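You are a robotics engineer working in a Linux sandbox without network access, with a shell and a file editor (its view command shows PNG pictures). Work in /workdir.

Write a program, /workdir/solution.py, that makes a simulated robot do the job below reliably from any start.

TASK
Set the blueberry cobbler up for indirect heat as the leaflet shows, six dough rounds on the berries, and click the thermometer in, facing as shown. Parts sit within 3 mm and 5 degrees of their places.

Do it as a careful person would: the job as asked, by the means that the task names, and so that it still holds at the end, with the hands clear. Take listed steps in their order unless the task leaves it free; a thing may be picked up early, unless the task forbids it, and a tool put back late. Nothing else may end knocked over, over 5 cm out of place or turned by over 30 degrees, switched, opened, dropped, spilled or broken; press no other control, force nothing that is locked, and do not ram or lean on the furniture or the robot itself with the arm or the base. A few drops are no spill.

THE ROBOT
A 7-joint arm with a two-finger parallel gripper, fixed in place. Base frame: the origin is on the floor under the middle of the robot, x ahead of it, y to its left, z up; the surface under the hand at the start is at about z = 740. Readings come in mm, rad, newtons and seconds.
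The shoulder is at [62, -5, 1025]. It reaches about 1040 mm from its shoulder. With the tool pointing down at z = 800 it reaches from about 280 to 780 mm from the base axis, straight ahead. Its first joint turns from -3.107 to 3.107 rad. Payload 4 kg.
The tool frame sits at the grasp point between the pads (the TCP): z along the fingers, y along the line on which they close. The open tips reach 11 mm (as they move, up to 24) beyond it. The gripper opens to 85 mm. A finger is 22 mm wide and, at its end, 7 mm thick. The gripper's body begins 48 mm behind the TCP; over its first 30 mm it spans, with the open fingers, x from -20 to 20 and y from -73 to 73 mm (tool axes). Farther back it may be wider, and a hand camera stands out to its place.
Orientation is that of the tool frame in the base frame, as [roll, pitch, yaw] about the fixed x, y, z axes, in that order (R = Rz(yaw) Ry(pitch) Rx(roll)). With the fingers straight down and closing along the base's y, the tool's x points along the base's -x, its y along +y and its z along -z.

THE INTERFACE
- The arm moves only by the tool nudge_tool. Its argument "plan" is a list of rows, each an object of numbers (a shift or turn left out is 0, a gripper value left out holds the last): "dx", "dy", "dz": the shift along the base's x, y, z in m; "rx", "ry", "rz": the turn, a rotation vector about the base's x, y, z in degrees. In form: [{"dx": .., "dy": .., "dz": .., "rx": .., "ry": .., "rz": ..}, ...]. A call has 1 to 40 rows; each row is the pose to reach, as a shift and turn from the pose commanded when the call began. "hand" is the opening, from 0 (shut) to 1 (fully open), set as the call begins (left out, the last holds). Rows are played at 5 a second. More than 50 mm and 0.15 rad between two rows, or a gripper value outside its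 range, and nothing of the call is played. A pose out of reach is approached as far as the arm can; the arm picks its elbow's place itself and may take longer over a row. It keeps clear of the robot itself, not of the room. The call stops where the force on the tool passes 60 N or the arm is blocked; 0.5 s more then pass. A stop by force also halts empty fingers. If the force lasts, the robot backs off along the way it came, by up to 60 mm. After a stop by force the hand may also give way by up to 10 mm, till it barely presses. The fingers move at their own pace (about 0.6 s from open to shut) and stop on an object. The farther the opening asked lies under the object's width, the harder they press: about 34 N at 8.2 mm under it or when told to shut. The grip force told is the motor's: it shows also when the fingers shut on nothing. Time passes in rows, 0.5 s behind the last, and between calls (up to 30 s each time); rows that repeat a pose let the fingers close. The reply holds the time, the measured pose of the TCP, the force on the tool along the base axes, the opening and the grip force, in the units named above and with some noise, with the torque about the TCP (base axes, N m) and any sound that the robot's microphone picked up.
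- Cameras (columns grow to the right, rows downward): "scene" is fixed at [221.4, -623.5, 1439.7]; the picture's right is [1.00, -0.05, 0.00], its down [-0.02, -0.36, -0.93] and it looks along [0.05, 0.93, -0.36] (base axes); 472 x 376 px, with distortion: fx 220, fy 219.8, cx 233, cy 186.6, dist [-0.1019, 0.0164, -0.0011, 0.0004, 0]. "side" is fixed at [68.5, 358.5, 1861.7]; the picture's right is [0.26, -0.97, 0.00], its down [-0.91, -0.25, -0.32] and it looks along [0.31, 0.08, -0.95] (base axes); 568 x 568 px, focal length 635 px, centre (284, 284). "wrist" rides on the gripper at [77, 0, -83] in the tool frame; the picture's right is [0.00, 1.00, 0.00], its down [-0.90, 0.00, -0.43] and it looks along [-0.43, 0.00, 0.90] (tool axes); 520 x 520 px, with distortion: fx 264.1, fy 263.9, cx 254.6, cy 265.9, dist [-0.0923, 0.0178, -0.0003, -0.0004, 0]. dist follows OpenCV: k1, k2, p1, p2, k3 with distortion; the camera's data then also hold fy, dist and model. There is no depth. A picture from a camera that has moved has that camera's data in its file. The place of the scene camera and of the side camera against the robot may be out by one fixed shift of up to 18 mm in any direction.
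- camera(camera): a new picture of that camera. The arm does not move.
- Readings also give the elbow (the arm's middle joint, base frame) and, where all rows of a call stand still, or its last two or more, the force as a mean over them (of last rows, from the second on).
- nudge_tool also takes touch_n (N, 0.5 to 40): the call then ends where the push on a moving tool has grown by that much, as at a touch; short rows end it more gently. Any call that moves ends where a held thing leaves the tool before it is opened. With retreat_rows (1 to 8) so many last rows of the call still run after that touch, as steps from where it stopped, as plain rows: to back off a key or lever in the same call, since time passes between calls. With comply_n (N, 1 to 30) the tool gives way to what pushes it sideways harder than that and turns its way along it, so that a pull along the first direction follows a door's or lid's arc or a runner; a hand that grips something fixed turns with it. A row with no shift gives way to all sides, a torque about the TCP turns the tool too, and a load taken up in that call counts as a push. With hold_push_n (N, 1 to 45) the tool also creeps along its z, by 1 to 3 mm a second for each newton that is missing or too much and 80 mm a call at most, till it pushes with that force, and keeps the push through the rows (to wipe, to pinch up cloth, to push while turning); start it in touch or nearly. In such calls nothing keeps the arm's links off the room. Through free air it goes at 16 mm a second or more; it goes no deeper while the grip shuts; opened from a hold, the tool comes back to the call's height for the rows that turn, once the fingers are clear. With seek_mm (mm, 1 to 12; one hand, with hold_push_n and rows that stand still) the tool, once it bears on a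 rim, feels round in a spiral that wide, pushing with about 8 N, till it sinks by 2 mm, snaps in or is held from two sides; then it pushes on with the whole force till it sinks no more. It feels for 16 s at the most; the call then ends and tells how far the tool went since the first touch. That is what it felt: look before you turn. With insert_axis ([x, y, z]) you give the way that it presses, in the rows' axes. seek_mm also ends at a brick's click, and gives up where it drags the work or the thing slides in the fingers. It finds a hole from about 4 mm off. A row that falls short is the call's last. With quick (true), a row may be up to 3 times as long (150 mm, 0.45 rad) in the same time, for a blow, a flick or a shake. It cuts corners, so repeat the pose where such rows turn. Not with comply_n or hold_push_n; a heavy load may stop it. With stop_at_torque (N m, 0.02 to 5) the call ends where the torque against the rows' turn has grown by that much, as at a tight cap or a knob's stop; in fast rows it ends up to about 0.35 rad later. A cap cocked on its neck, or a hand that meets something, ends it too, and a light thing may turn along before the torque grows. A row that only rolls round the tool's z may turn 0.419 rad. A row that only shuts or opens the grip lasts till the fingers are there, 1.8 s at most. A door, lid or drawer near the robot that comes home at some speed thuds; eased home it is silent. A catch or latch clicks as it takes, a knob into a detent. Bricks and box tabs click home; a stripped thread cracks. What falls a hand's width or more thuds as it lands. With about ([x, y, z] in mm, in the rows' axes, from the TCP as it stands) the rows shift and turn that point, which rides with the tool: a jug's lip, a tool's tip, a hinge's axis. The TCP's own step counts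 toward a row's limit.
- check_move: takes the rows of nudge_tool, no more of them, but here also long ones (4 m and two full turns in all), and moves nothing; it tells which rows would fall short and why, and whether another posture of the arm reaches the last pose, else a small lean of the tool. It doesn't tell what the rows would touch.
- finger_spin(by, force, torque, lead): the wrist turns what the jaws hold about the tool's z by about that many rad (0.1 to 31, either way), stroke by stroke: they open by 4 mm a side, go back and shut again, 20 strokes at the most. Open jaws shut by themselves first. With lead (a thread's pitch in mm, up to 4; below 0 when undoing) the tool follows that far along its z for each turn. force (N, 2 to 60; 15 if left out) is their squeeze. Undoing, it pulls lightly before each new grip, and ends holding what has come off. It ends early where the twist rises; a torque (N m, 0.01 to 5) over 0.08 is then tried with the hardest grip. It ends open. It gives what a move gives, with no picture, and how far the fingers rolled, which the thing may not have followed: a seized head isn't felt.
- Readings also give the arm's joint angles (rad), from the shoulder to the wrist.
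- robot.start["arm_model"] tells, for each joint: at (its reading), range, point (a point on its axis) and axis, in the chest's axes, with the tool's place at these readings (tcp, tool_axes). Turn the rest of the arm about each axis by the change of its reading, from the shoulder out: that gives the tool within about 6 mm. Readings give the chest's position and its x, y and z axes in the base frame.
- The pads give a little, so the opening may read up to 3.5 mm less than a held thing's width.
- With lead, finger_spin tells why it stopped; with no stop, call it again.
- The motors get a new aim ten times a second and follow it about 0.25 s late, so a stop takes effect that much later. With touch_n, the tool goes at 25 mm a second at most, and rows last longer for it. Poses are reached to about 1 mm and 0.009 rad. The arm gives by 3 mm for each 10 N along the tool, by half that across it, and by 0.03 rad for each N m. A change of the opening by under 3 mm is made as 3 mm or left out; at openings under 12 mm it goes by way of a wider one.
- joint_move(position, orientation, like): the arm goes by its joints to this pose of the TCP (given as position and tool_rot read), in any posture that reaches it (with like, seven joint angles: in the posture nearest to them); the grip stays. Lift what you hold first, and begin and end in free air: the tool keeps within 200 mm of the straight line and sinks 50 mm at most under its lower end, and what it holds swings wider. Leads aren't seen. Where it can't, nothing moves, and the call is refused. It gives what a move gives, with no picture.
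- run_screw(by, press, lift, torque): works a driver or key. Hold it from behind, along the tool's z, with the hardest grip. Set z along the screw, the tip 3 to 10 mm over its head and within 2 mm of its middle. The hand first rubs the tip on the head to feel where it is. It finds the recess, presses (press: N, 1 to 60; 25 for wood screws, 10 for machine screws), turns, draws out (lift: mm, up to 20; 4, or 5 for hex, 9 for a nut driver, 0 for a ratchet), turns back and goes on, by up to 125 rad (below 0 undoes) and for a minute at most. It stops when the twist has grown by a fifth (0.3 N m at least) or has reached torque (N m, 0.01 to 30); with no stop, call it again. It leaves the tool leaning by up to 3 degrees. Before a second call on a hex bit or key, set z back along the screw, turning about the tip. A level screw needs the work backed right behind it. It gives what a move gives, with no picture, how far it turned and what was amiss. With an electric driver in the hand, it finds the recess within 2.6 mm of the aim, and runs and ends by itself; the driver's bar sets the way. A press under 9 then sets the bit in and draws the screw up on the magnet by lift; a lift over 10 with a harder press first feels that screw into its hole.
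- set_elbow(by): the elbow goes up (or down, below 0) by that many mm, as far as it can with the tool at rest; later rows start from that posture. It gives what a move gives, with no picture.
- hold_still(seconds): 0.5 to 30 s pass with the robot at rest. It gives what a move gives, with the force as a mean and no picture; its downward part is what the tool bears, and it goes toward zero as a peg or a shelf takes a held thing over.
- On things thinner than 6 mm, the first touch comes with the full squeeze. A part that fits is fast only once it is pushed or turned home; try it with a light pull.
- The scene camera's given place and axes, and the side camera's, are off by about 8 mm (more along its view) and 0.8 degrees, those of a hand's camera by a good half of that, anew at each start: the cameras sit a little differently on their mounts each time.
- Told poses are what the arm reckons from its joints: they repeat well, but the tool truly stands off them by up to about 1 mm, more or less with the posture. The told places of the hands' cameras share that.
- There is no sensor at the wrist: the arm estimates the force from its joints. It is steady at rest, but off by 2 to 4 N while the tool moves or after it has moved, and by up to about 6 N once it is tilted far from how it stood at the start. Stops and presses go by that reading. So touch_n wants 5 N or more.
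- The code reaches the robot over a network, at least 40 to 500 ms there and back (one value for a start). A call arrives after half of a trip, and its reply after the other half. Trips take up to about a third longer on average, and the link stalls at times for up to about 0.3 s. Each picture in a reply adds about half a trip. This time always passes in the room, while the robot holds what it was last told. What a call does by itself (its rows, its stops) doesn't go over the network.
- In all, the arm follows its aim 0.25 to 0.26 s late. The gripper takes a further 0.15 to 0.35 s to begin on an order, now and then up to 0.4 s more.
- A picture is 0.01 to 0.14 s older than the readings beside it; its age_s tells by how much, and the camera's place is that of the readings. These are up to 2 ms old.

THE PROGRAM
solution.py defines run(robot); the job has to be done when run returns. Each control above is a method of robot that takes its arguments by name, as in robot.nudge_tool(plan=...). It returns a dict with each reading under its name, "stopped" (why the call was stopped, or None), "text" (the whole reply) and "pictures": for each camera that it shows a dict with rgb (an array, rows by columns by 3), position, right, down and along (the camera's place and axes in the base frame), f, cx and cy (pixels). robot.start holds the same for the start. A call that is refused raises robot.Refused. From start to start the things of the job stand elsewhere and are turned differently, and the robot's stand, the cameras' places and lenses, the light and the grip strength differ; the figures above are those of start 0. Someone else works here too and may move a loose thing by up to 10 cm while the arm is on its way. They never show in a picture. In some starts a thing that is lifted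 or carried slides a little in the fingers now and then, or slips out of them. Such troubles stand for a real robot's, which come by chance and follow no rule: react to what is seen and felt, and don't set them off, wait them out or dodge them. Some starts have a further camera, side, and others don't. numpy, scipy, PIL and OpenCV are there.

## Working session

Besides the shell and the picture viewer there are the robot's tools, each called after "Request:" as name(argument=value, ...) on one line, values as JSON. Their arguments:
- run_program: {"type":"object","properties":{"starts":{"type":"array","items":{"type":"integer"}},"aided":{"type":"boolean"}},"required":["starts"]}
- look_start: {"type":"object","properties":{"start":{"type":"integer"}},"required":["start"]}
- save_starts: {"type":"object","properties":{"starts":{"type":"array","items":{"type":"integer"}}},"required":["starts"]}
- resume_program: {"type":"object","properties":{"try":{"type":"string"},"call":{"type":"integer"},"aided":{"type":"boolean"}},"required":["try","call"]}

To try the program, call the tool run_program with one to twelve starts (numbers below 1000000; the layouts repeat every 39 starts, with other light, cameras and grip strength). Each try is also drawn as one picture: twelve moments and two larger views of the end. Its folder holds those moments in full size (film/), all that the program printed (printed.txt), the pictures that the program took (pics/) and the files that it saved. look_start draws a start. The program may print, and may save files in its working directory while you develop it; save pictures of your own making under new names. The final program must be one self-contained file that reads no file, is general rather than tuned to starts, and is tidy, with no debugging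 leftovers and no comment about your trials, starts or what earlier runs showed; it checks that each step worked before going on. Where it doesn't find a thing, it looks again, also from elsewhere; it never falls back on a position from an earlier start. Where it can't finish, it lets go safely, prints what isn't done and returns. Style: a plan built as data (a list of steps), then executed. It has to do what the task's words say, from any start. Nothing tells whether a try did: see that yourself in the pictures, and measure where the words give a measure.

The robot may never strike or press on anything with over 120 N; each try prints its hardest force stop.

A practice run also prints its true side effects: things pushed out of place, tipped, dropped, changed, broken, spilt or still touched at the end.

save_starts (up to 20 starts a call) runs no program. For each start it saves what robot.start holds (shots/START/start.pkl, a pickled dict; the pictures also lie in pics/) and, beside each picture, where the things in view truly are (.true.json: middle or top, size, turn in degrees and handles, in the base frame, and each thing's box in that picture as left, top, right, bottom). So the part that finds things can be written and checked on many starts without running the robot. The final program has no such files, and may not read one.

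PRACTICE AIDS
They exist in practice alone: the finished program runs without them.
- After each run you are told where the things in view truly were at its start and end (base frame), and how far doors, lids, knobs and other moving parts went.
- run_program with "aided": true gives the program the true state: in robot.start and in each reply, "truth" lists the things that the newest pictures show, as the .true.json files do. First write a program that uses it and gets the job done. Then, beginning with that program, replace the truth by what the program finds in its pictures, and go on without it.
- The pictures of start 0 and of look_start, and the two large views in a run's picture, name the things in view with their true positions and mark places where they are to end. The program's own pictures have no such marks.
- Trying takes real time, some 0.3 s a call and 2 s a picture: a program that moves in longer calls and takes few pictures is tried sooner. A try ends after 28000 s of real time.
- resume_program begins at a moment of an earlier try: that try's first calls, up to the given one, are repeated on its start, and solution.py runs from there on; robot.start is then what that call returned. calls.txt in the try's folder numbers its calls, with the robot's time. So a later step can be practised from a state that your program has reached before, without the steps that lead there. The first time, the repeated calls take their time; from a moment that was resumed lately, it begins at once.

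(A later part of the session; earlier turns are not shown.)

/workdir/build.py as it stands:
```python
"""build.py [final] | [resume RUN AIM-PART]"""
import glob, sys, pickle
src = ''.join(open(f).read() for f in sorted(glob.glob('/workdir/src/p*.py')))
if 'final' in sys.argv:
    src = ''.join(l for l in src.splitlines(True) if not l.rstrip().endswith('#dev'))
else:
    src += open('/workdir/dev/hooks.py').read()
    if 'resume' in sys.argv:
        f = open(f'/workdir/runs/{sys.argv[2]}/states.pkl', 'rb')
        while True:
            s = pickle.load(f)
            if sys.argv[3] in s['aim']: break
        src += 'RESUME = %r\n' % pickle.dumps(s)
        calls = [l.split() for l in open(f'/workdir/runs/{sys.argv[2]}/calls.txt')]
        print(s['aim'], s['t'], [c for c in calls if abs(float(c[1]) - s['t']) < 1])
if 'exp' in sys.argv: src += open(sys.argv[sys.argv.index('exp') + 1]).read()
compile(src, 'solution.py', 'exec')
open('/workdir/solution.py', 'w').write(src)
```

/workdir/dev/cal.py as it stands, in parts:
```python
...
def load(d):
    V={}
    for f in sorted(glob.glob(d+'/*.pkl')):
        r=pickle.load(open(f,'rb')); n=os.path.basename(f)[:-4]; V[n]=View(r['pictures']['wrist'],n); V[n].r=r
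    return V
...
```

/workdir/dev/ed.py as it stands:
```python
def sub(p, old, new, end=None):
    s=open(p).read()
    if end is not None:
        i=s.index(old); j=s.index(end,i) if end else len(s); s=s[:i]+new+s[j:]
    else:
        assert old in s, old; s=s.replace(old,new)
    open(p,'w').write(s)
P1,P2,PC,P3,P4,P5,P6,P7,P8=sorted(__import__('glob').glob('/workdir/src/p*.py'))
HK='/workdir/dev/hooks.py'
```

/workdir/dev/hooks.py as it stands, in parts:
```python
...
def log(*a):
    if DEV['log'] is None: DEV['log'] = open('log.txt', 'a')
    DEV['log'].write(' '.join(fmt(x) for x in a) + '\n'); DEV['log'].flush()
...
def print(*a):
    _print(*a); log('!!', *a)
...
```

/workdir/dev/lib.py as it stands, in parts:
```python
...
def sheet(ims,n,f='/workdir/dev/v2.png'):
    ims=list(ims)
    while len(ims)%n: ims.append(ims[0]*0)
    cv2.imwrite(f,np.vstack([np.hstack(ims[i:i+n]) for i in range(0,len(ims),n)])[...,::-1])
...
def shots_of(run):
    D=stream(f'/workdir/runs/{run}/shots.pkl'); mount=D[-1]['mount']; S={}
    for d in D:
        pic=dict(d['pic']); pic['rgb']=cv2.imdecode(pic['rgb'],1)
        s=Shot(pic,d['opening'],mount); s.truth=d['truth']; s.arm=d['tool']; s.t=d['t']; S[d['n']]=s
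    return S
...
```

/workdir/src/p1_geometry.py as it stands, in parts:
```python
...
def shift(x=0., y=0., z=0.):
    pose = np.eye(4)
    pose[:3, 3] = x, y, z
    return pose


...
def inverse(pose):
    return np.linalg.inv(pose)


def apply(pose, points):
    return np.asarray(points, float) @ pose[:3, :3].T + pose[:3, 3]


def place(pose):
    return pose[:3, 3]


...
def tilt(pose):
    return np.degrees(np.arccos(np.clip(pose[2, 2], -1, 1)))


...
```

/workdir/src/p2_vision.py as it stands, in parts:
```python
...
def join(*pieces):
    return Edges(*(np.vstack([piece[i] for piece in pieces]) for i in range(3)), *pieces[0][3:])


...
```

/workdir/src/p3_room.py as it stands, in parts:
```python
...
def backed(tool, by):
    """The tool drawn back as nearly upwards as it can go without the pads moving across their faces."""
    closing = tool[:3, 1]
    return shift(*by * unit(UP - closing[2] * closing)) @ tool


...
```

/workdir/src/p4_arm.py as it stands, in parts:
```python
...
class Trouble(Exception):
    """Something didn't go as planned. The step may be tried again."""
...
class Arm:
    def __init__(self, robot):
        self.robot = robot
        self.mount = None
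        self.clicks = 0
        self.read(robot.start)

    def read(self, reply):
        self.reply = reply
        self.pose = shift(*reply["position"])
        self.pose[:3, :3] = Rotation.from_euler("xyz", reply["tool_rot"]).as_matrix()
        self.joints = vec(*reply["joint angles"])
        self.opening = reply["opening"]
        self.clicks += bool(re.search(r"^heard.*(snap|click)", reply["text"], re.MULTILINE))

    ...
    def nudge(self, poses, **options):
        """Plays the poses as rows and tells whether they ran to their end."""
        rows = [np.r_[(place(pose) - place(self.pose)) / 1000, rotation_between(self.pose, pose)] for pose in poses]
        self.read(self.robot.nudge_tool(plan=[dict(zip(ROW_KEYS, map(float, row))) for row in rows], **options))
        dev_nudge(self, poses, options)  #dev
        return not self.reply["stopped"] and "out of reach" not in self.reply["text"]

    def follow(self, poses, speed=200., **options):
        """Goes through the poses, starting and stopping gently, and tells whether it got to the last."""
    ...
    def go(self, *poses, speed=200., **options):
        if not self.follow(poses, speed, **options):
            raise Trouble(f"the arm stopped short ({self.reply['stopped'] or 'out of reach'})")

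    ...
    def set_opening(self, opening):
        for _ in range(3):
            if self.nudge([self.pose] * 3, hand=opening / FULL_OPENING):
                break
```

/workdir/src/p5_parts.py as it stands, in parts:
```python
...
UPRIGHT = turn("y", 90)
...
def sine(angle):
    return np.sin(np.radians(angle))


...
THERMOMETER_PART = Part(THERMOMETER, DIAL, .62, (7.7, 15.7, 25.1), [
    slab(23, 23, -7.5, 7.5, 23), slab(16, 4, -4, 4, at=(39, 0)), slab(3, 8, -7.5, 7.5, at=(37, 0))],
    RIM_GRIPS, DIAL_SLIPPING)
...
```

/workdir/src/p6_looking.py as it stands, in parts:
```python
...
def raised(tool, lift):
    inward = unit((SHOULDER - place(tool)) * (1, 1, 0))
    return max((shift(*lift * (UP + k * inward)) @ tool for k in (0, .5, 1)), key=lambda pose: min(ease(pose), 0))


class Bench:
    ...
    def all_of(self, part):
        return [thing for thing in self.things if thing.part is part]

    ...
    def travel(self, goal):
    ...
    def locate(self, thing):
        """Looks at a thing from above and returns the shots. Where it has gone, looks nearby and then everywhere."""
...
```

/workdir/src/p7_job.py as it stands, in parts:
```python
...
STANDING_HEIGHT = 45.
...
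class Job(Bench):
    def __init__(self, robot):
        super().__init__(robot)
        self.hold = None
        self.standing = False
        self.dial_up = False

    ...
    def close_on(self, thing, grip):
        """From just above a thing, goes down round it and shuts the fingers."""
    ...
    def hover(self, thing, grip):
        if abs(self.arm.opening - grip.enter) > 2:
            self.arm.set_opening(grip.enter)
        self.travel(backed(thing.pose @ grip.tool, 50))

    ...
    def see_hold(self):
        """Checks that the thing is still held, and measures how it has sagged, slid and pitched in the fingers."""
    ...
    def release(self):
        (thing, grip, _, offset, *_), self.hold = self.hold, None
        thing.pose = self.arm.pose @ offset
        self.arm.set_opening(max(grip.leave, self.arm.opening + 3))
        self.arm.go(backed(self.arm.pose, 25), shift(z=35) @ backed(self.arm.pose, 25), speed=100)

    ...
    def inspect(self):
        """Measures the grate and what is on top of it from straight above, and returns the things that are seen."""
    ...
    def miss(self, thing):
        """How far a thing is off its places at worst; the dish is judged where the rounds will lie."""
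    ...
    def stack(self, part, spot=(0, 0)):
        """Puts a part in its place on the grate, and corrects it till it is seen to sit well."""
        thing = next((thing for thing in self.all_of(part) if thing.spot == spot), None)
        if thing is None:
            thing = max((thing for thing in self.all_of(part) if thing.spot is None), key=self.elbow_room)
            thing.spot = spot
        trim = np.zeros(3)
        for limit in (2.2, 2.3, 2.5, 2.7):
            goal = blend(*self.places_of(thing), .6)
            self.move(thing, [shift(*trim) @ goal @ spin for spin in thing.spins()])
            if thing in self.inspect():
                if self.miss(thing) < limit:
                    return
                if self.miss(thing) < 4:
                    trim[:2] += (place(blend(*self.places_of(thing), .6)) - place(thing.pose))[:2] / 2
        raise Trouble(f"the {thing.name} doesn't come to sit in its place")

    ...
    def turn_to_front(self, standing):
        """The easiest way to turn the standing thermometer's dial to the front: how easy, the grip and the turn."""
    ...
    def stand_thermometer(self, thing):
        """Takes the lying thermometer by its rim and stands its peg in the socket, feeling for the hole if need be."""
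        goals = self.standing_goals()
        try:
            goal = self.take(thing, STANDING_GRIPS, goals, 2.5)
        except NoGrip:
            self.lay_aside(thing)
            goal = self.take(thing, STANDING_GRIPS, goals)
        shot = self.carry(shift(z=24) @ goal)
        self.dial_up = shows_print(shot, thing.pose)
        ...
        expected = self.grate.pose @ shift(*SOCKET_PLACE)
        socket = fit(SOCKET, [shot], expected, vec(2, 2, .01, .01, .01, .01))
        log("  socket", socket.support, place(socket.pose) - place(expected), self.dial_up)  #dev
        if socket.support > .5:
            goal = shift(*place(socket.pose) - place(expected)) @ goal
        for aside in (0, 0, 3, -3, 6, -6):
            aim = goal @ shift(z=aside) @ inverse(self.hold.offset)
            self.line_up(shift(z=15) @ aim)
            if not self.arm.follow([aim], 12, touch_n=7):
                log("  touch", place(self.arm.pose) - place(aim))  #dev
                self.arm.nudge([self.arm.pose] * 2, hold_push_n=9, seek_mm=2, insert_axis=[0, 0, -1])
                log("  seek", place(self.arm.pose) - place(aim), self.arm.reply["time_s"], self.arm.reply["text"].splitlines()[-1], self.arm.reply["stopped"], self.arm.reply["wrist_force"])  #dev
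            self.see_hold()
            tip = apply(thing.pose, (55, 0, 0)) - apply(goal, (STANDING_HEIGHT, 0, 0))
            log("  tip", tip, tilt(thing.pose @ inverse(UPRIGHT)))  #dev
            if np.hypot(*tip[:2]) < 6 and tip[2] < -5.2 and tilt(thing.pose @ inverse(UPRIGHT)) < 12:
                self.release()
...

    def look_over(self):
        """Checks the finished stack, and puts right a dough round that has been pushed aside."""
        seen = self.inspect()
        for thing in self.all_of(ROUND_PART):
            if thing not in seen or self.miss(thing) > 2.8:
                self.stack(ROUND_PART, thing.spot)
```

```bash
cd /workdir && cat runs/029_start1/log.txt | cut -c1-330; python3 - <<'E'
exec(open('/workdir/dev/lib.py').read())
S=shots_of('029_start1'); n=max(S)
sheet([S[k].rgb.astype('u1') for k in (n-2,n-1,n)],3)
E
```

```text
    seek thermometer (0.81 0.78 0.77 0.76 0.76 0.76)
  #2 top thermometer [395.6 553.9 753.8] tilt 5.7 err [ 1.  -0.7  0.3] yaw -0.1 truetilt 80
  way 20.00
  grip thermometer lean 42 (0.20 0.73)
  near 0.85 (1.13 1.10)
  #3 near thermometer [395.5 553.9 754.4] tilt 10.9 err [ 0.9 -1.  -0.5] yaw -0.0 truetilt 80
  way 20.00
  grip thermometer lean 42 (0.20 0.57)
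  shut 46.00 42.70 (0.90 -2.20 1.70) [-0.2  0.1  0.2]
  #4 hold (0.85 False [ 0.1 -0.1  1.1] [0.1 0.  0.9]) 46.00 42.90 err [ 0.3 -0.8  0.6] yaw 0.7 truetilt 80
  way 13.87
  #5 hold (0.81 False [ 0.2 -0.2 -0.1] [ 0.1 -1.7  0.2]) 46.00 42.90 err [-0.3  0.3  0.2] yaw 14.3 truetilt 1
  socket 0.54 [-0.4  0.9  0. ] False
    nudge 594.80 stopped in row 9: the force on the tool changed by ()  (5.14 0.37) (1.50 -1.30 1.70) 46.00 42.40
  touch [-0.2 -0.4  5.1]
  seek [-0.2  0.  -1.2] 612.00 chest axes: [[1.0, 0.0, 0.0001], [0.0, 1.0, 0.0001], [-0.0001, -0.0001, 1.0]] None (2.20 -3.60 10.80)
  #6 hold (0.56 False [-0.  -0.3  0. ] [ 0.1  0.  -0.3]) 46.00 43.00 err [-0.8  0.3  0.3] yaw 53.2 truetilt 1
  tip [ -0.8   0.5 -11. ] 0.83
  #7 leaning 0.64 [-0.8 -0.  -0.1] [1.5 3.5 1.2] err [-1.1 -1.9  2. ] yaw -17.5 truetilt 1
  #8 leaning 0.73 [ 0.  -0.1  0. ] [1.2 2.  0.8] err [-1.  -1.1  1.2] yaw -21.3 truetilt 1
```

View /workdir/dev/v2.png

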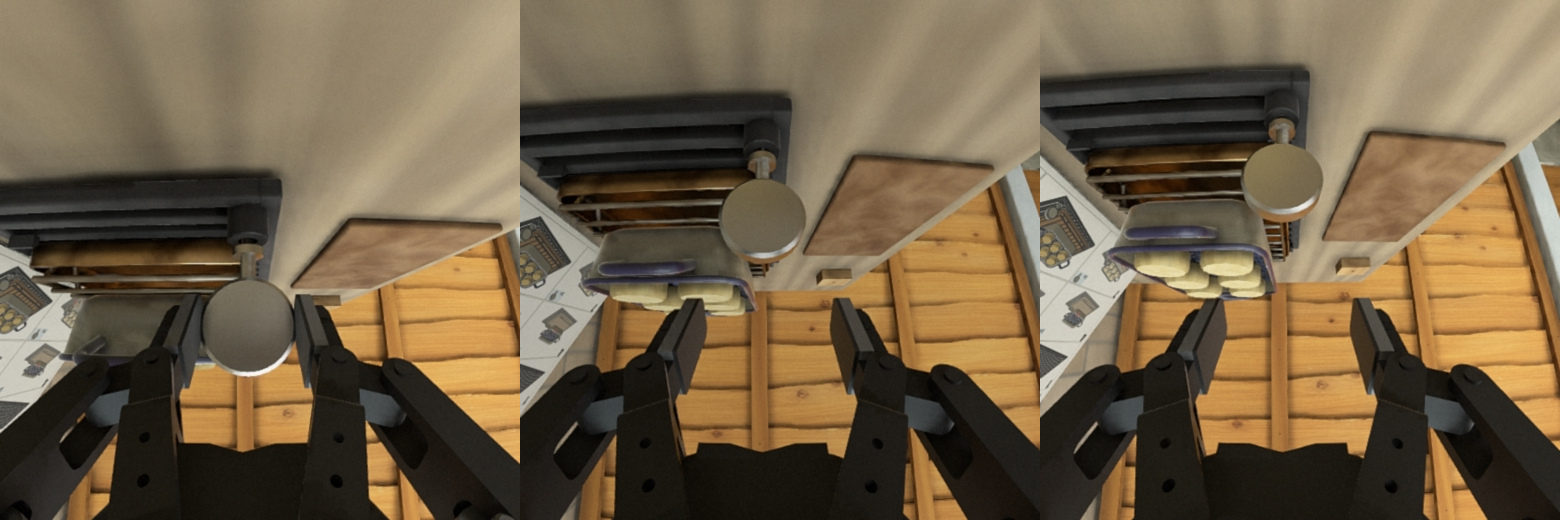

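```bash
cd /workdir && python3 - <<'E'
exec(open('dev/ed.py').read())
sub(P7,'''            if not self.arm.follow([aim], 12, touch_n=7):''','''            if not self.arm.follow([aim], 12, touch_n=7) and self.arm.pose[2, 3] < aim[2, 3] + 7.5:
                log("  touch", place(self.arm.pose) - place(aim))  #dev
                spiral = [shift(.7 * sine(angle), .7 * sine(angle + 90), 5 - angle / 120) for angle in range(0, 721, 60)]
                self.arm.follow([step @ aim for step in spiral] + [shift(z=-1) @ aim], 10)
                log("  worked in", place(self.arm.pose) - place(aim), self.arm.reply["wrist_force"])  #dev
            self.see_hold()
            tip = apply(thing.pose, (55, 0, 0)) - apply(goal, (STANDING_HEIGHT, 0, 0))
            log("  tip", tip, tilt(thing.pose @ inverse(UPRIGHT)))  #dev
            if np.hypot(*tip[:2]) < 6 and tip[2] < -7 and tilt(thing.pose @ inverse(UPRIGHT)) < 12:
                self.release()
                return goal
            self.arm.go(shift(z=20) @ self.arm.pose, speed=60)
            self.see_hold()
        raise Trouble("the thermometer doesn't go into the socket")

    def press(self, depth, force):
        """Pushes down step by step till it clicks, by `depth` and with `force` at most."""
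        floor = self.arm.pose[2, 3] - depth
        for _ in range(30):
            if self.arm.clicked:
                self.arm.nudge([shift(z=-1.5) @ self.arm.pose] * 2)
                return
            self.arm.nudge([shift(z=-2) @ self.arm.pose] * 2)
            log("  press", self.arm.pose[2, 3] - self.table, self.arm.reply["wrist_force"])  #dev
            if self.arm.reply["stopped"] or self.arm.reply["wrist_force"][2] > force or self.arm.pose[2, 3] < floor:
                return

    def poke(self, grip):
        """Presses on the standing thermometer with the shut fingers."""
        self.arm.set_opening(0)
        on_top = shift(z=16) @ self.standing @ grip.tool
        self.travel(shift(z=25) @ on_top)
        if not self.arm.follow([shift(z=-10) @ on_top], 20, touch_n=8):
            self.press(14, 52)
        self.arm.go(shift(z=60) @ self.arm.pose)

    def click_in(self):
        """Stands the thermometer in the socket, turns its dial to the front and presses it home."""
        thing, = self.all_of(THERMOMETER_PART)
        if self.standing is None:
            self.standing = self.stand_thermometer(thing)
            self.arm.clicked = False
        thing.pose = self.standing
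        _, grip, poses = self.turn_to_front(self.standing)
        self.hover(thing, grip)
        try:
            self.close_on(thing, grip)
        except Trouble:
            thing.pose = shift(*place(self.standing))
            self.locate(thing)
            self.standing = None
            raise
        self.arm.go(*[pose @ grip.tool for pose in poses])
        self.standing = poses[-1]
        self.press(11, 36)
        self.release()
        thing.pose = self.standing
        if not self.arm.clicked:
            self.poke(grip)
        if not self.arm.clicked:
            raise Trouble("the thermometer doesn't click in")

''',end='    def look_over')
sub(P7,'self.standing = False\n        self.dial_up','self.standing = None\n        self.dial_up')
sub(P7,'''stands its peg in the socket, feeling for the hole if need be."""''','''stands its peg in the socket, and returns how it stands."""''')
sub(P4,'self.clicks = 0','self.clicked = False')
sub(P4,'self.clicks += bool','self.clicked |= bool')
sub(P7,'''            thing.spot = spot
        trim''','''            thing.spot = spot
        elif thing in self.inspect() and self.miss(thing) < 2.4:
            return
        trim''')
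E
python3 build.py resume 020_start1 "the thermometer"; sed -n '/def stack/,/def elbow_room/p' src/p7_job.py
```

```text
the thermometer clicked in, facing the front 547.0 [['320', '547.0', 's', 'joint_move'], ['321', '547.1', 's', 'camera']]
    def stack(self, part, spot=(0, 0)):
        """Puts a part in its place on the grate, and corrects it till it is seen to sit well."""
        thing = next((thing for thing in self.all_of(part) if thing.spot == spot), None)
        if thing is None:
            thing = max((thing for thing in self.all_of(part) if thing.spot is None), key=self.elbow_room)
            thing.spot = spot
        elif thing in self.inspect() and self.miss(thing) < 2.4:
            return
        trim = np.zeros(3)
        for limit in (2.2, 2.3, 2.5, 2.7):
            goal = blend(*self.places_of(thing), .6)
            self.move(thing, [shift(*trim) @ goal @ spin for spin in thing.spins()])
            if thing in self.inspect():
                if self.miss(thing) < limit:
                    return
                if self.miss(thing) < 4:
                    trim[:2] += (place(blend(*self.places_of(thing), .6)) - place(thing.pose))[:2] / 2
        raise Trouble(f"the {thing.name} doesn't come to sit in its place")

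    def elbow_room(self, thing):
```

Request:
resume_program(try="020_start1", call=321, aided=true)

```text
start 1: the program ran to its end; ended at 651 s after 55 calls; force stops 0; side effects: none; picture: runs/030_start1/film.png
truly, at the start (base frame, mm): iron baking grate middle [547.0, 419.0, 757.0], turned -88.0 degrees; heat shield middle [535.0, 743.0, 750.0], turned 102.0 degrees; wire trivet middle [596.0, 60.0, 755.0], turned 16.0 degrees; blueberry dish middle [358.0, 108.0, 766.0], turned -84.0 degrees; dough round middle [302.0, 572.0, 754.0], turned 134.0 degrees; dough round middle [489.0, 207.0, 750.0], turned -22.0 degrees; dough round middle [323.0, 341.0, 758.0], turned 121.0 degrees; dough round middle [342.0, 778.0, 750.0], turned 153.0 degrees; dough round middle [388.0, 507.0, 758.0], turned -54.0 degrees; dough round middle [586.0, 215.0, 750.0], turned -46.0 degrees; grate thermometer middle [393.0, 570.0, 752.0], turned 6.0 degrees; floured board middle [341.0, 439.0, 744.0], turned -92.0 degrees; wooden block middle [325.0, 685.0, 751.0], turned -90.0 degrees
truly, at the end (base frame, mm): iron baking grate middle [547.0, 419.0, 757.0], turned -88.0 degrees; heat shield middle [547.0, 435.0, 767.0], turned 92.0 degrees; wire trivet middle [547.0, 432.0, 776.0], turned 93.0 degrees; blueberry dish middle [547.0, 433.0, 817.0], turned 92.0 degrees; dough round middle [518.0, 488.0, 835.0], turned 104.0 degrees; dough round middle [521.0, 375.0, 835.0], turned -88.0 degrees; dough round middle [519.0, 432.0, 835.0], turned 72.0 degrees; dough round middle [575.0, 433.0, 835.0], turned 87.0 degrees; dough round middle [578.0, 378.0, 835.0], turned -53.0 degrees; dough round middle [574.0, 491.0, 835.0], turned -21.0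 degrees; grate thermometer middle [474.0, 287.0, 798.0], turned -87.0 degrees; floured board middle [341.0, 439.0, 744.0], turned -92.0 degrees; leaflet middle [797.0, 416.0, 873.0], turned -97.0 degrees; wooden block middle [325.0, 685.0, 751.0], turned -90.0 degrees
Done.
```

```bash
cd /workdir && cat runs/030_start1/log.txt | grep -v "way \|seek" | cut -c1-200 | tail -32; cat dev/rep.py
```

```text
  #5 hold (0.80 False [ 0.5 -0.2  0.1] [0.1 1.3 0.1]) 46.00 43.00 err [-0.4  0.2 -0.2] yaw -3.7 truetilt 4
  socket 0.55 [-0.6  0.9  0. ] False
    nudge 592.80 stopped in row 7: the force on the tool changed by ()  (8.17 0.19) (2.90 0.10 0.70) 46.00 42.90
  #6 hold (0.71 False [ 0.5 -0.2  0.3] [ 0.1 -0.4 -0.1]) 46.00 42.90 err [-0.1  0.7 -0.1] yaw -16.7 truetilt 1
  tip [-0.5 -1.6 -2.4] 0.27
  #7 hold (0.76 False [ 0.4 -0.2  0.1] [ 0.1  0.8 -0.1]) 46.00 43.10 err [-0.8  0.3 -0.1] yaw 4.7 truetilt 1
    nudge 601.80 stopped in row 9: the force on the tool changed by ()  (5.21 0.46) (1.30 -0.30 2.10) 46.00 43.50
  touch [-0.3  0.2  5.2]
  worked in [0.4 0.1 1. ] (0.80 -0.50 6.80)
  #8 hold (0.60 False [ 0.1 -0.4  0.6] [ 0.1 -0.8  1.1]) 46.00 42.80 err [-0.4  0.4  0.2] yaw 53.5 truetilt 0
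  tip [ 0.7 -1.1 -9. ] 0.99
  shut 14.00 42.70 (-1.10 -1.30 1.10) [0.1 0.2 0.2]
  press 110.96 (-2.90 -3.10 4.60)
  press 110.46 (-3.50 -3.40 7.40)
  press 109.76 (-4.00 -3.80 10.60)
  press 109.26 (-4.10 -4.00 12.00)
  press 108.86 (-4.50 -4.30 15.50)
  press 108.46 (-5.00 -4.60 18.10)
  press 107.96 (-4.90 -5.20 20.70)
    nudge 637.40 None (heard: snap)  (1.71 0.16) (-3.30 -4.00 16.30) 14.00 42.90
  press 104.26 (-3.30 -4.00 16.30)
== the last look over the cobbler t 642.50
  grate 0.88 (0.52 0.03)
  #9 sits dish (0 0) 0.85 miss 1.79 [ 0.8 -1.3] err [ 0.1 -0.7  1.5] yaw 0.3 truetilt 0
  #9 sits dough round (56 28) 0.80 miss 2.02 [ 1.3 -1.5] err [-0.5 -1.1 -0.1] yaw 0.0 truetilt 0
  #9 sits dough round (0 28) 0.88 miss 1.78 [ 0.6 -1.7] err [-0.1 -0.3 -0.1] yaw 0.0 truetilt 0
  #9 sits dough round (-56 -28) 0.86 miss 1.81 [ 0.9 -1.6] err [-0.8 -1.2 -0.1] yaw 0.0 truetilt 0
  #9 sits dough round (0 -28) 0.91 miss 1.14 [-0.3 -1. ] err [-1.  -0.6 -0.1] yaw 0.0 truetilt 0
  #9 sits dough round (56 -28) 0.87 miss 1.93 [ 0.3 -1.9] err [-0.4 -0.5 -0.1] yaw 0.0 truetilt 0
  #9 sits dough round (-56 28) 0.88 miss 1.31 [1.1 0. ] err [-0.6 -0.7 -0.1] yaw 0.0 truetilt 0
== None t 651.00
!! Done.
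"""rep.py RUNPREFIX [-v]: compact report of runs"""
import glob,sys,re,pickle,numpy as np,os
np.set_printoptions(precision=1,suppress=True,linewidth=200)
for d in sorted(glob.glob('/workdir/runs/'+sys.argv[1]+'*')):
    if not os.path.exists(d+'/log.txt'): print(d,'no log'); continue
    L=open(d+'/log.txt').read().splitlines(); print('#####',d[14:],L[-2][:60] if len(L)>1 else '')
    step=''; 
    for l in L:
        show=False
        if l.startswith('=='): step=l[3:28]; moves=0; continue
        m=re.search(r'err \[(.*?)\]',l); e=np.array(m.group(1).split(),float) if m else None
        if l.startswith('!!') and 'Done' not in l or re.search('nudge|lost|elbow|refused|poke',l) and 'snap' not in l: show=True
        if ' hold ' in l and ('True' in l or 'None' in l or (e is not None and abs(e).max()>3)): show=True
        if re.search(r'#\d+ near',l) and e is not None and abs(e).max()>2: show=True
        if ' sits ' in l and float(l.split('miss ')[1].split()[0])>1.8: show=True
        if '  grip ' in l and (max(map(float,l.split('(')[1].strip(')').split()))>1.5): show=True
        if ' down ' in l and abs(float(l.split()[3]))>1.7: show=True
        if '  way ' in l and float(l.split()[-1])<10: show=True
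        if '  tip ' in l or '  socket ' in l: show=True
        if show: print(step[4:].ljust(20),l.strip()[:150])
```

```bash
cd /workdir && python3 - <<'E'
exec(open('dev/ed.py').read())
sub(P7,'''        elif thing in self.inspect() and self.miss(thing) < 2.4:
            return
''','')
sub(P7,'''        self.arm.go(backed(self.arm.pose, 25), shift(z=35) @ backed(self.arm.pose, 25), speed=100)''','''        clear = backed(self.arm.pose, 25)
        self.arm.go(clear, raised(clear, 35), speed=100)''')
s=open('dev/rep.py').read()
s=s.replace("if l.startswith('!!') and","if l.startswith('  shut') and 33<float(l.split()[1])<43: RS.append(l.split()[1][:-1]+'/'+l.split()[2][:-1])\n        if l.startswith('!!') and").replace("step=''; ","step=''; RS=[]")
s=s.replace("and 'snap' not in l: show=True","and 'snap' not in l and not ('nudge' in l and 'thermo' in step and 'changed' in l): show=True")
s=s.replace("if '  tip ' in l or '  socket ' in l: show=True","if '  tip ' in l: show=True\n        if 'snap' in l: print('  snap',l.split('(')[3][:-1])")
s=s.replace("split()[0])>1.8","split()[0])>2.1")
s+='''
    print('  rounds',*RS)
    f=open(d+'/shots.pkl','rb')
    while True:
        try: last=pickle.load(f)
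        except EOFError: break
    T=last['truth']; g=[t for t in T if 'baking' in t['name']]
    if g:
        g=g[0]; a=np.radians(g['yaw']); R=np.array([[np.cos(a),np.sin(a)],[-np.sin(a),np.cos(a)]]); out=[]
        for t in T:
            p=R@(np.array(t['centre'])-g['centre'])[:2]+(14,0); k=t['name'].split()[-1]
            if k=='round': p=p-(np.clip(np.round(p[0]/56),-1,1)*56,np.sign(p[1])*28)
            elif k=='thermometer': p=p-(144.5,-78)
            elif k not in('shield','trivet','dish'): continue
            out.append('%s %.1f z%d'%(k[:3],np.hypot(*p),t['centre'][2])+('' if k=='round' else ' a%d'%((t['yaw']-g['yaw']+(180 if k[1]=='h' and k[0]=='t' else 90))%(360 if k=='thermometer' else 180)-(180 if k=='thermometer' else 90))))
        print('  END',' | '.join(out))
'''
open('dev/rep.py','w').write(s)
E
python3 dev/rep.py 030; python3 build.py
```

```text
##### 030_start1 == None t 651.00
thermometer clicked i tip [-0.5 -1.6 -2.4] 0.27
thermometer clicked i tip [ 0.7 -1.1 -9. ] 0.99
  snap -3.30 -4.00 16.30) 14.00 42.9
  rounds
  END shi 2.1 z767 a0 | tri 1.1 z776 a1 | dis 0.5 z817 a0 | rou 1.4 z835 | rou 1.2 z835 | rou 0.5 z835 | rou 1.1 z835 | rou 1.6 z835 | rou 1.8 z835 | the 1.2 z798 a1
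```

Request:
run_program(starts=[5,6,8,9,10,11,12,13], aided=true)

```text
start 5: the program ran to its end; ended at 590 s after 271 calls; force stops 0; side effects: none; picture: runs/031_start5/film.png
truly, at the start (base frame, mm): iron baking grate middle [505.0, 402.0, 757.0], turned -90.0 degrees; heat shield middle [461.0, 666.0, 750.0], turned -2.0 degrees; wire trivet middle [522.0, 55.0, 755.0], turned -92.0 degrees; blueberry dish middle [323.0, 117.0, 766.0], turned -88.0 degrees; dough round middle [223.0, 486.0, 757.0], turned 109.0 degrees; dough round middle [239.0, 412.0, 758.0], turned 126.0 degrees; dough round middle [323.0, 413.0, 758.0], turned -1.0 degrees; dough round middle [222.0, 325.0, 757.0], turned -144.0 degrees; dough round middle [298.0, 563.0, 750.0], turned -160.0 degrees; dough round middle [333.0, 312.0, 758.0], turned 13.0 degrees; grate thermometer middle [217.0, 558.0, 748.0], turned 39.0 degrees; floured board middle [293.0, 405.0, 744.0], turned -90.0 degrees; wooden block middle [275.0, 635.0, 751.0], turned -90.0 degrees
truly, at the end (base frame, mm): iron baking grate middle [505.0, 402.0, 757.0], turned -90.0 degrees; heat shield middle [505.0, 417.0, 767.0], turned 90.0 degrees; wire trivet middle [505.0, 417.0, 776.0], turned -91.0 degrees; blueberry dish middle [505.0, 417.0, 817.0], turned 90.0 degrees; dough round middle [534.0, 361.0, 835.0], turned 80.0 degrees; dough round middle [533.0, 416.0, 835.0], turned 73.0 degrees; dough round middle [477.0, 360.0, 835.0], turned -100.0 degrees; dough round middle [480.0, 474.0, 835.0], turned -156.0 degrees; dough round middle [535.0, 473.0, 835.0], turned 177.0 degrees; dough round middle [477.0, 416.0, 835.0], turned -29.0 degrees; grate thermometer middle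 [426.0, 272.0, 798.0], turned -90.0 degrees; floured board middle [293.0, 405.0, 744.0], turned -90.0 degrees; leaflet middle [749.0, 446.0, 873.0], turned -82.0 degrees; wooden block middle [275.0, 635.0, 751.0], turned -90.0 degrees
Trouble with the front middle dough round: the dough round isn't where it was.
Done.

start 6: the program ran to its end; ended at 276 s after 122 calls; force stops 0; side effects: none; picture: runs/031_start6/film.png
truly, at the start (base frame, mm): iron baking grate middle [612.0, -138.0, 757.0], turned -135.0 degrees; heat shield middle [770.0, 66.0, 750.0], turned -44.0 degrees; wire trivet middle [510.0, -484.0, 755.0], turned 133.0 degrees; blueberry dish middle [249.0, -244.0, 766.0], turned -144.0 degrees; dough round middle [562.0, 117.0, 756.0], turned -41.0 degrees; dough round middle [478.0, 54.0, 758.0], turned 49.0 degrees; dough round middle [413.0, 16.0, 758.0], turned -99.0 degrees; dough round middle [576.0, 26.0, 758.0], turned -71.0 degrees; dough round middle [517.0, -22.0, 758.0], turned -48.0 degrees; dough round middle [478.0, -73.0, 758.0], turned 24.0 degrees; grate thermometer middle [766.0, 267.0, 748.0], turned 38.0 degrees; floured board middle [494.0, 6.0, 744.0], turned -140.0 degrees; wooden block middle [644.0, 184.0, 751.0], turned -135.0 degrees
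truly, at the end (base frame, mm): iron baking grate middle [612.0, -138.0, 757.0], turned -135.0 degrees; heat shield middle [770.0, 66.0, 750.0], turned -44.0 degrees; wire trivet middle [510.0, -484.0, 755.0], turned 133.0 degrees; blueberry dish middle [249.0, -244.0, 766.0], turned -144.0 degrees; dough round middle [562.0, 117.0, 756.0], turned -41.0 degrees; dough round middle [478.0, 54.0, 758.0], turned 49.0 degrees; dough round middle [413.0, 16.0, 758.0], turned -99.0 degrees; dough round middle [576.0, 26.0, 758.0], turned -71.0 degrees; dough round middle [517.0, -22.0, 758.0], turned -48.0 degrees; dough round middle [478.0, -73.0, 758.0], turned 24.0 degrees; grate thermometer middle [766.0, 267.0, 748.0], turned 38.0 degrees; wooden block middle [644.0, 184.0, 751.0], turned -135.0 degrees; floured board middle [494.0, 6.0, 744.0], turned -140.0 degrees
Trouble with finding the grate and the parts: the grate and its socket don't show clearly.
Trouble with finding the grate and the parts: the grate and its socket don't show clearly.
Trouble with finding the grate and the parts: the grate and its socket don't show clearly.
Trouble with finding the grate and the parts: the grate and its socket don't show clearly.
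Trouble with finding the grate and the parts: the grate and its socket don't show clearly.
Trouble with finding the grate and the parts: the grate and its socket don't show clearly.
Not done: finding the grate and the parts; freeing the parts to be lifted; the heat shield on the grate; the trivet in the shield; the dish on the trivet; the front middle dough round; the front left dough round; the front right dough round; the back middle dough round; the back left dough round; the back right dough round; the thermometer clicked in, facing the front; the last look over the cobbler.

start 8: the program ran to its end; ended at 231 s after 108 calls; force stops 0; side effects: none; picture: runs/031_start8/film.png
truly, at the start (base frame, mm): iron baking grate middle [545.0, 455.0, 757.0], turned -91.0 degrees; heat shield middle [528.0, 754.0, 750.0], turned -171.0 degrees; wire trivet middle [583.0, 100.0, 755.0], turned -72.0 degrees; blueberry dish middle [368.0, 150.0, 766.0], turned -87.0 degrees; dough round middle [311.0, 513.0, 758.0], turned -142.0 degrees; dough round middle [397.0, 416.0, 758.0], turned 27.0 degrees; dough round middle [307.0, 330.0, 758.0], turned 75.0 degrees; dough round middle [398.0, 495.0, 758.0], turned -20.0 degrees; dough round middle [325.0, 814.0, 750.0], turned 112.0 degrees; dough round middle [401.0, 344.0, 758.0], turned 26.0 degrees; grate thermometer middle [381.0, 551.0, 753.0], turned -175.0 degrees; floured board middle [362.0, 419.0, 744.0], turned -89.0 degrees; wooden block middle [325.0, 685.0, 751.0], turned -90.0 degrees
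truly, at the end (base frame, mm): iron baking grate middle [545.0, 455.0, 757.0], turned -91.0 degrees; heat shield middle [528.0, 754.0, 750.0], turned -171.0 degrees; wire trivet middle [583.0, 100.0, 755.0], turned -72.0 degrees; blueberry dish middle [368.0, 150.0, 766.0], turned -87.0 degrees; dough round middle [311.0, 513.0, 758.0], turned -142.0 degrees; dough round middle [397.0, 416.0, 758.0], turned 27.0 degrees; dough round middle [307.0, 330.0, 758.0], turned 75.0 degrees; dough round middle [398.0, 495.0, 758.0], turned -20.0 degrees; dough round middle [325.0, 814.0, 750.0], turned 112.0 degrees; dough round middle [401.0, 344.0, 758.0], turned 26.0 degrees; grate thermometer middle [381.0, 551.0, 753.0], turned -175.0 degrees; wooden block middle [325.0, 685.0, 751.0], turned -90.0 degrees; floured board middle [362.0, 419.0, 744.0], turned -89.0 degrees
Trouble with finding the grate and the parts: the grate and its socket don't show clearly.
Trouble with finding the grate and the parts: the grate and its socket don't show clearly.
Trouble with finding the grate and the parts: the grate and its socket don't show clearly.
Trouble with finding the grate and the parts: the grate and its socket don't show clearly.
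Trouble with finding the grate and the parts: the grate and its socket don't show clearly.
Trouble with finding the grate and the parts: the grate and its socket don't show clearly.
Not done: finding the grate and the parts; freeing the parts to be lifted; the heat shield on the grate; the trivet in the shield; the dish on the trivet; the front middle dough round; the front left dough round; the front right dough round; the back middle dough round; the back left dough round; the back right dough round; the thermometer clicked in, facing the front; the last look over the cobbler.

start 9: the program ran to its end; ended at 432 s after 229 calls; force stops 0; side effects: cb round5 broken; picture: runs/031_start9/film.png
truly, at the start (base frame, mm): iron baking grate middle [587.0, 384.0, 757.0], turned -85.0 degrees; heat shield middle [603.0, 690.0, 750.0], turned 84.0 degrees; wire trivet middle [651.0, 12.0, 755.0], turned -95.0 degrees; blueberry dish middle [442.0, 42.0, 766.0], turned 75.0 degrees; dough round middle [405.0, 568.0, 750.0], turned 140.0 degrees; dough round middle [356.0, 405.0, 758.0], turned -67.0 degrees; dough round middle [324.0, 322.0, 757.0], turned 13.0 degrees; dough round middle [430.0, 481.0, 758.0], turned -21.0 degrees; dough round middle [430.0, 405.0, 758.0], turned 2.0 degrees; dough round middle [420.0, 238.0, 750.0], turned -30.0 degrees; grate thermometer middle [503.0, 732.0, 748.0], turned -19.0 degrees; gas valve middle [445.0, -200.0, 764.0], turned -90.0 degrees; gas valve middle [515.0, -200.0, 764.0], turned -73.0 degrees; gas valve middle [585.0, -200.0, 764.0], turned -56.0 degrees; sealing washer middle [457.0, -285.0, 762.0], turned -90.0 degrees; sealing washer middle [515.0, -285.0, 762.0], turned -90.0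 degrees
truly, at the end (base frame, mm): iron baking grate middle [587.0, 384.0, 757.0], turned -85.0 degrees; heat shield middle [586.0, 399.0, 767.0], turned 95.0 degrees; wire trivet middle [586.0, 399.0, 776.0], turned -84.0 degrees; blueberry dish middle [585.0, 399.0, 817.0], turned -84.0 degrees; dough round middle [405.0, 568.0, 750.0], turned 140.0 degrees; dough round middle [356.0, 405.0, 758.0], turned -67.0 degrees; dough round middle [324.0, 322.0, 757.0], turned 13.0 degrees; dough round middle [430.0, 481.0, 758.0], turned -21.0 degrees; dough round middle [430.0, 405.0, 758.0], turned 2.0 degrees; dough round middle [556.0, 396.0, 835.0], turned 28.0 degrees; grate thermometer middle [503.0, 732.0, 748.0], turned -19.0 degrees; floured board middle [393.0, 405.0, 744.0], turned -90.0 degrees; leaflet middle [849.0, 407.0, 873.0], turned -86.0 degrees; wooden block middle [374.0, 683.0, 751.0], turned -82.0 degrees
Trouble with the front middle dough round: the dough round isn't in the fingers.
Trouble with the front middle dough round: the dough round isn't to be found.
Trouble with the front middle dough round: the dough round isn't to be found.
Trouble with the front middle dough round: the dough round isn't to be found.
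Trouble with the front middle dough round: the dough round isn't to be found.
Trouble with the front middle dough round: the dough round isn't to be found.
Not done: the front middle dough round; the front left dough round; the front right dough round; the back middle dough round; the back left dough round; the back right dough round; the thermometer clicked in, facing the front; the last look over the cobbler.

start 10: the program ran to its end; ended at 642 s after 378 calls; force stops 0; side effects: none; picture: runs/031_start10/film.png
truly, at the start (base frame, mm): iron baking grate middle [530.0, 435.0, 757.0], turned -90.0 degrees; heat shield middle [565.0, 739.0, 750.0], turned 14.0 degrees; wire trivet middle [550.0, 143.0, 755.0], turned -90.0 degrees; blueberry dish middle [383.0, 81.0, 766.0], turned 85.0 degrees; dough round middle [290.0, 376.0, 758.0], turned -76.0 degrees; dough round middle [348.0, 764.0, 750.0], turned 37.0 degrees; dough round middle [279.0, 294.0, 754.0], turned 154.0 degrees; dough round middle [381.0, 497.0, 758.0], turned -103.0 degrees; dough round middle [372.0, 600.0, 750.0], turned 10.0 degrees; dough round middle [371.0, 353.0, 758.0], turned 26.0 degrees; grate thermometer middle [242.0, 680.0, 747.0], turned 81.0 degrees; floured board middle [333.0, 429.0, 744.0], turned -89.0 degrees
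truly, at the end (base frame, mm): iron baking grate middle [530.0, 435.0, 757.0], turned -90.0 degrees; heat shield middle [535.0, 422.0, 776.0], turned 91.0 degrees; wire trivet middle [550.0, 143.0, 755.0], turned -90.0 degrees; blueberry dish middle [383.0, 81.0, 766.0], turned 85.0 degrees; dough round middle [290.0, 376.0, 758.0], turned -76.0 degrees; dough round middle [348.0, 764.0, 750.0], turned 37.0 degrees; dough round middle [279.0, 294.0, 754.0], turned 154.0 degrees; dough round middle [381.0, 497.0, 758.0], turned -103.0 degrees; dough round middle [372.0, 600.0, 750.0], turned 10.0 degrees; dough round middle [371.0, 353.0, 758.0], turned 26.0 degrees; grate thermometer middle [242.0, 680.0, 747.0], turned 81.0 degrees; floured board middle [333.0, 429.0, 744.0], turned -89.0 degrees; leaflet middle [765.0, 395.0, 873.0], turned -83.0 degrees; wooden block middle [325.0, 685.0, 751.0], turned -90.0 degrees
Trouble with finding the grate and the parts: the grate and its socket don't show clearly.
Trouble with the heat shield on the grate: the heat shield doesn't come to sit in its place.
Trouble with the heat shield on the grate: the heat shield doesn't come to sit in its place.
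Trouble with the heat shield on the grate: the heat shield doesn't come to sit in its place.
Trouble with the heat shield on the grate: the heat shield doesn't come to sit in its place.
Trouble with the heat shield on the grate: the heat shield isn't where it was.
Trouble with the heat shield on the grate: the heat shield isn't to be found.
Not done: the heat shield on the grate; the trivet in the shield; the dish on the trivet; the front middle dough round; the front left dough round; the front right dough round; the back middle dough round; the back left dough round; the back right dough round; the thermometer clicked in, facing the front; the last look over the cobbler.

start 11: the program ran to its end; ended at 572 s after 291 calls; force stops 0; side effects: none; picture: runs/031_start11/film.png
truly, at the start (base frame, mm): iron baking grate middle [593.0, -449.0, 757.0], turned -179.0 degrees; heat shield middle [894.0, -420.0, 750.0], turned 0.0 degrees; wire trivet middle [240.0, -530.0, 755.0], turned -85.0 degrees; blueberry dish middle [281.0, -269.0, 766.0], turned -173.0 degrees; dough round middle [710.0, -207.0, 758.0], turned 115.0 degrees; dough round middle [605.0, -217.0, 758.0], turned -156.0 degrees; dough round middle [491.0, -194.0, 758.0], turned 32.0 degrees; dough round middle [682.0, -289.0, 758.0], turned -110.0 degrees; dough round middle [606.0, -291.0, 758.0], turned -87.0 degrees; dough round middle [530.0, -292.0, 758.0], turned -64.0 degrees; grate thermometer middle [794.0, -185.0, 748.0], turned -78.0 degrees; floured board middle [605.0, -254.0, 744.0], turned -179.0 degrees
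truly, at the end (base frame, mm): iron baking grate middle [593.0, -449.0, 757.0], turned -179.0 degrees; heat shield middle [607.0, -449.0, 767.0], turned 1.0 degrees; wire trivet middle [607.0, -448.0, 776.0], turned 1.0 degrees; blueberry dish middle [607.0, -449.0, 817.0], turned -179.0 degrees; dough round middle [551.0, -478.0, 835.0], turned 86.0 degrees; dough round middle [664.0, -477.0, 835.0], turned -125.0 degrees; dough round middle [606.0, -421.0, 835.0], turned 11.0 degrees; dough round middle [551.0, -422.0, 835.0], turned -86.0 degrees; dough round middle [607.0, -477.0, 835.0], turned -116.0 degrees; dough round middle [664.0, -421.0, 835.0], turned -70.0 degrees; grate thermometer middle [461.0, -373.0, 798.0], turned -179.0 degrees; floured board middle [605.0, -254.0, 744.0], turned -179.0 degrees; leaflet middle [589.0, -703.0, 873.0], turned -173.0 degrees; wooden block middle [835.0, -225.0, 751.0], turned -180.0 degrees
Trouble with the dish on the trivet: the dish isn't in the fingers.
Trouble with the dish on the trivet: the dish isn't where it was.
Trouble with the dish on the trivet: the dish isn't in the fingers.
Done.

start 12: the program ran to its end; ended at 591 s after 342 calls; force stops 0; side effects: none; picture: runs/031_start12/film.png
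truly, at the start (base frame, mm): iron baking grate middle [497.0, 362.0, 757.0], turned -93.0 degrees; heat shield middle [489.0, 725.0, 750.0], turned 13.0 degrees; wire trivet middle [599.0, -5.0, 755.0], turned -89.0 degrees; blueberry dish middle [296.0, 110.0, 766.0], turned -94.0 degrees; dough round middle [256.0, 481.0, 758.0], turned -90.0 degrees; dough round middle [256.0, 405.0, 758.0], turned -67.0 degrees; dough round middle [253.0, 300.0, 758.0], turned 45.0 degrees; dough round middle [338.0, 484.0, 758.0], turned -49.0 degrees; dough round middle [265.0, 560.0, 750.0], turned 74.0 degrees; dough round middle [335.0, 309.0, 758.0], turned 136.0 degrees; grate thermometer middle [262.0, 744.0, 748.0], turned 151.0 degrees; floured board middle [293.0, 405.0, 744.0], turned -90.0 degrees; wooden block middle [275.0, 635.0, 751.0], turned -90.0 degrees; leaflet middle [720.0, 385.0, 873.0], turned -92.0 degrees
truly, at the end (base frame, mm): iron baking grate middle [497.0, 362.0, 757.0], turned -93.0 degrees; heat shield middle [498.0, 375.0, 767.0], turned 87.0 degrees; wire trivet middle [500.0, 375.0, 776.0], turned -93.0 degrees; blueberry dish middle [499.0, 375.0, 817.0], turned 87.0 degrees; dough round middle [527.0, 374.0, 835.0], turned -154.0 degrees; dough round middle [530.0, 430.0, 835.0], turned -92.0 degrees; dough round middle [474.0, 432.0, 835.0], turned 33.0 degrees; dough round middle [469.0, 321.0, 835.0], turned -63.0 degrees; dough round middle [524.0, 318.0, 835.0], turned 41.0 degrees; dough round middle [471.0, 376.0, 835.0], turned 96.0 degrees; grate thermometer middle [413.0, 235.0, 798.0], turned -93.0 degrees; floured board middle [293.0, 405.0, 744.0], turned -90.0 degrees; leaflet middle [720.0, 385.0, 873.0], turned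 -92.0 degrees; wooden block middle [275.0, 635.0, 751.0], turned -90.0 degrees
Done.

start 13: the program ran to its end; ended at 437 s after 245 calls; force stops 0; side effects: cb round1 broken; cb round2 broken; picture: runs/031_start13/film.png
truly, at the start (base frame, mm): iron baking grate middle [539.0, -450.0, 757.0], turned 177.0 degrees; heat shield middle [845.0, -406.0, 750.0], turned 99.0 degrees; wire trivet middle [148.0, -507.0, 755.0], turned -112.0 degrees; blueberry dish middle [201.0, -260.0, 766.0], turned 178.0 degrees; dough round middle [646.0, -198.0, 758.0], turned -60.0 degrees; dough round middle [626.0, -276.0, 758.0], turned 67.0 degrees; dough round middle [542.0, -170.0, 756.0], turned 73.0 degrees; dough round middle [378.0, -268.0, 750.0], turned 96.0 degrees; dough round middle [716.0, -199.0, 750.0], turned -81.0 degrees; dough round middle [555.0, -279.0, 758.0], turned -157.0 degrees; grate thermometer middle [876.0, -224.0, 748.0], turned -117.0 degrees; gas valve middle [-50.0, -435.0, 764.0], turned -146.0 degrees; gas valve middle [-50.0, -365.0, 764.0], turned -163.0 degrees; gas valve middle [-50.0, -295.0, 764.0], turned 180.0 degrees
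truly, at the end (base frame, mm): iron baking grate middle [539.0, -450.0, 757.0], turned 177.0 degrees; heat shield middle [554.0, -450.0, 767.0], turned 177.0 degrees; wire trivet middle [553.0, -451.0, 776.0], turned 178.0 degrees; blueberry dish middle [553.0, -451.0, 817.0], turned -2.0 degrees; dough round middle [646.0, -198.0, 758.0], turned -60.0 degrees; dough round middle [626.0, -277.0, 758.0], turned 69.0 degrees; dough round middle [555.0, -423.0, 835.0], turned -4.0 degrees; dough round middle [611.0, -425.0, 835.0], turned 86.0 degrees; dough round middle [716.0, -199.0, 750.0], turned -81.0 degrees; dough round middle [555.0, -279.0, 758.0], turned -157.0 degrees; grate thermometer middle [876.0, -224.0, 748.0], turned -117.0 degrees; floured board middle [555.0, -243.0, 744.0], turned -180.0 degrees; leaflet middle [524.0, -711.0, 873.0], turned -176.0 degrees; wooden block middle [785.0, -225.0, 751.0], turned -180.0 degrees
Trouble with the front right dough round: the dough round isn't in the fingers.
Trouble with the front right dough round: the dough round isn't in the fingers.
Trouble with the front right dough round: the dough round isn't to be found.
Trouble with the front right dough round: the dough round isn't to be found.
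Trouble with the front right dough round: the dough round isn't to be found.
Trouble with the front right dough round: the dough round isn't to be found.
Not done: the front right dough round; the back middle dough round; the back left dough round; the back right dough round; the thermometer clicked in, facing the front; the last look over the cobbler.
```

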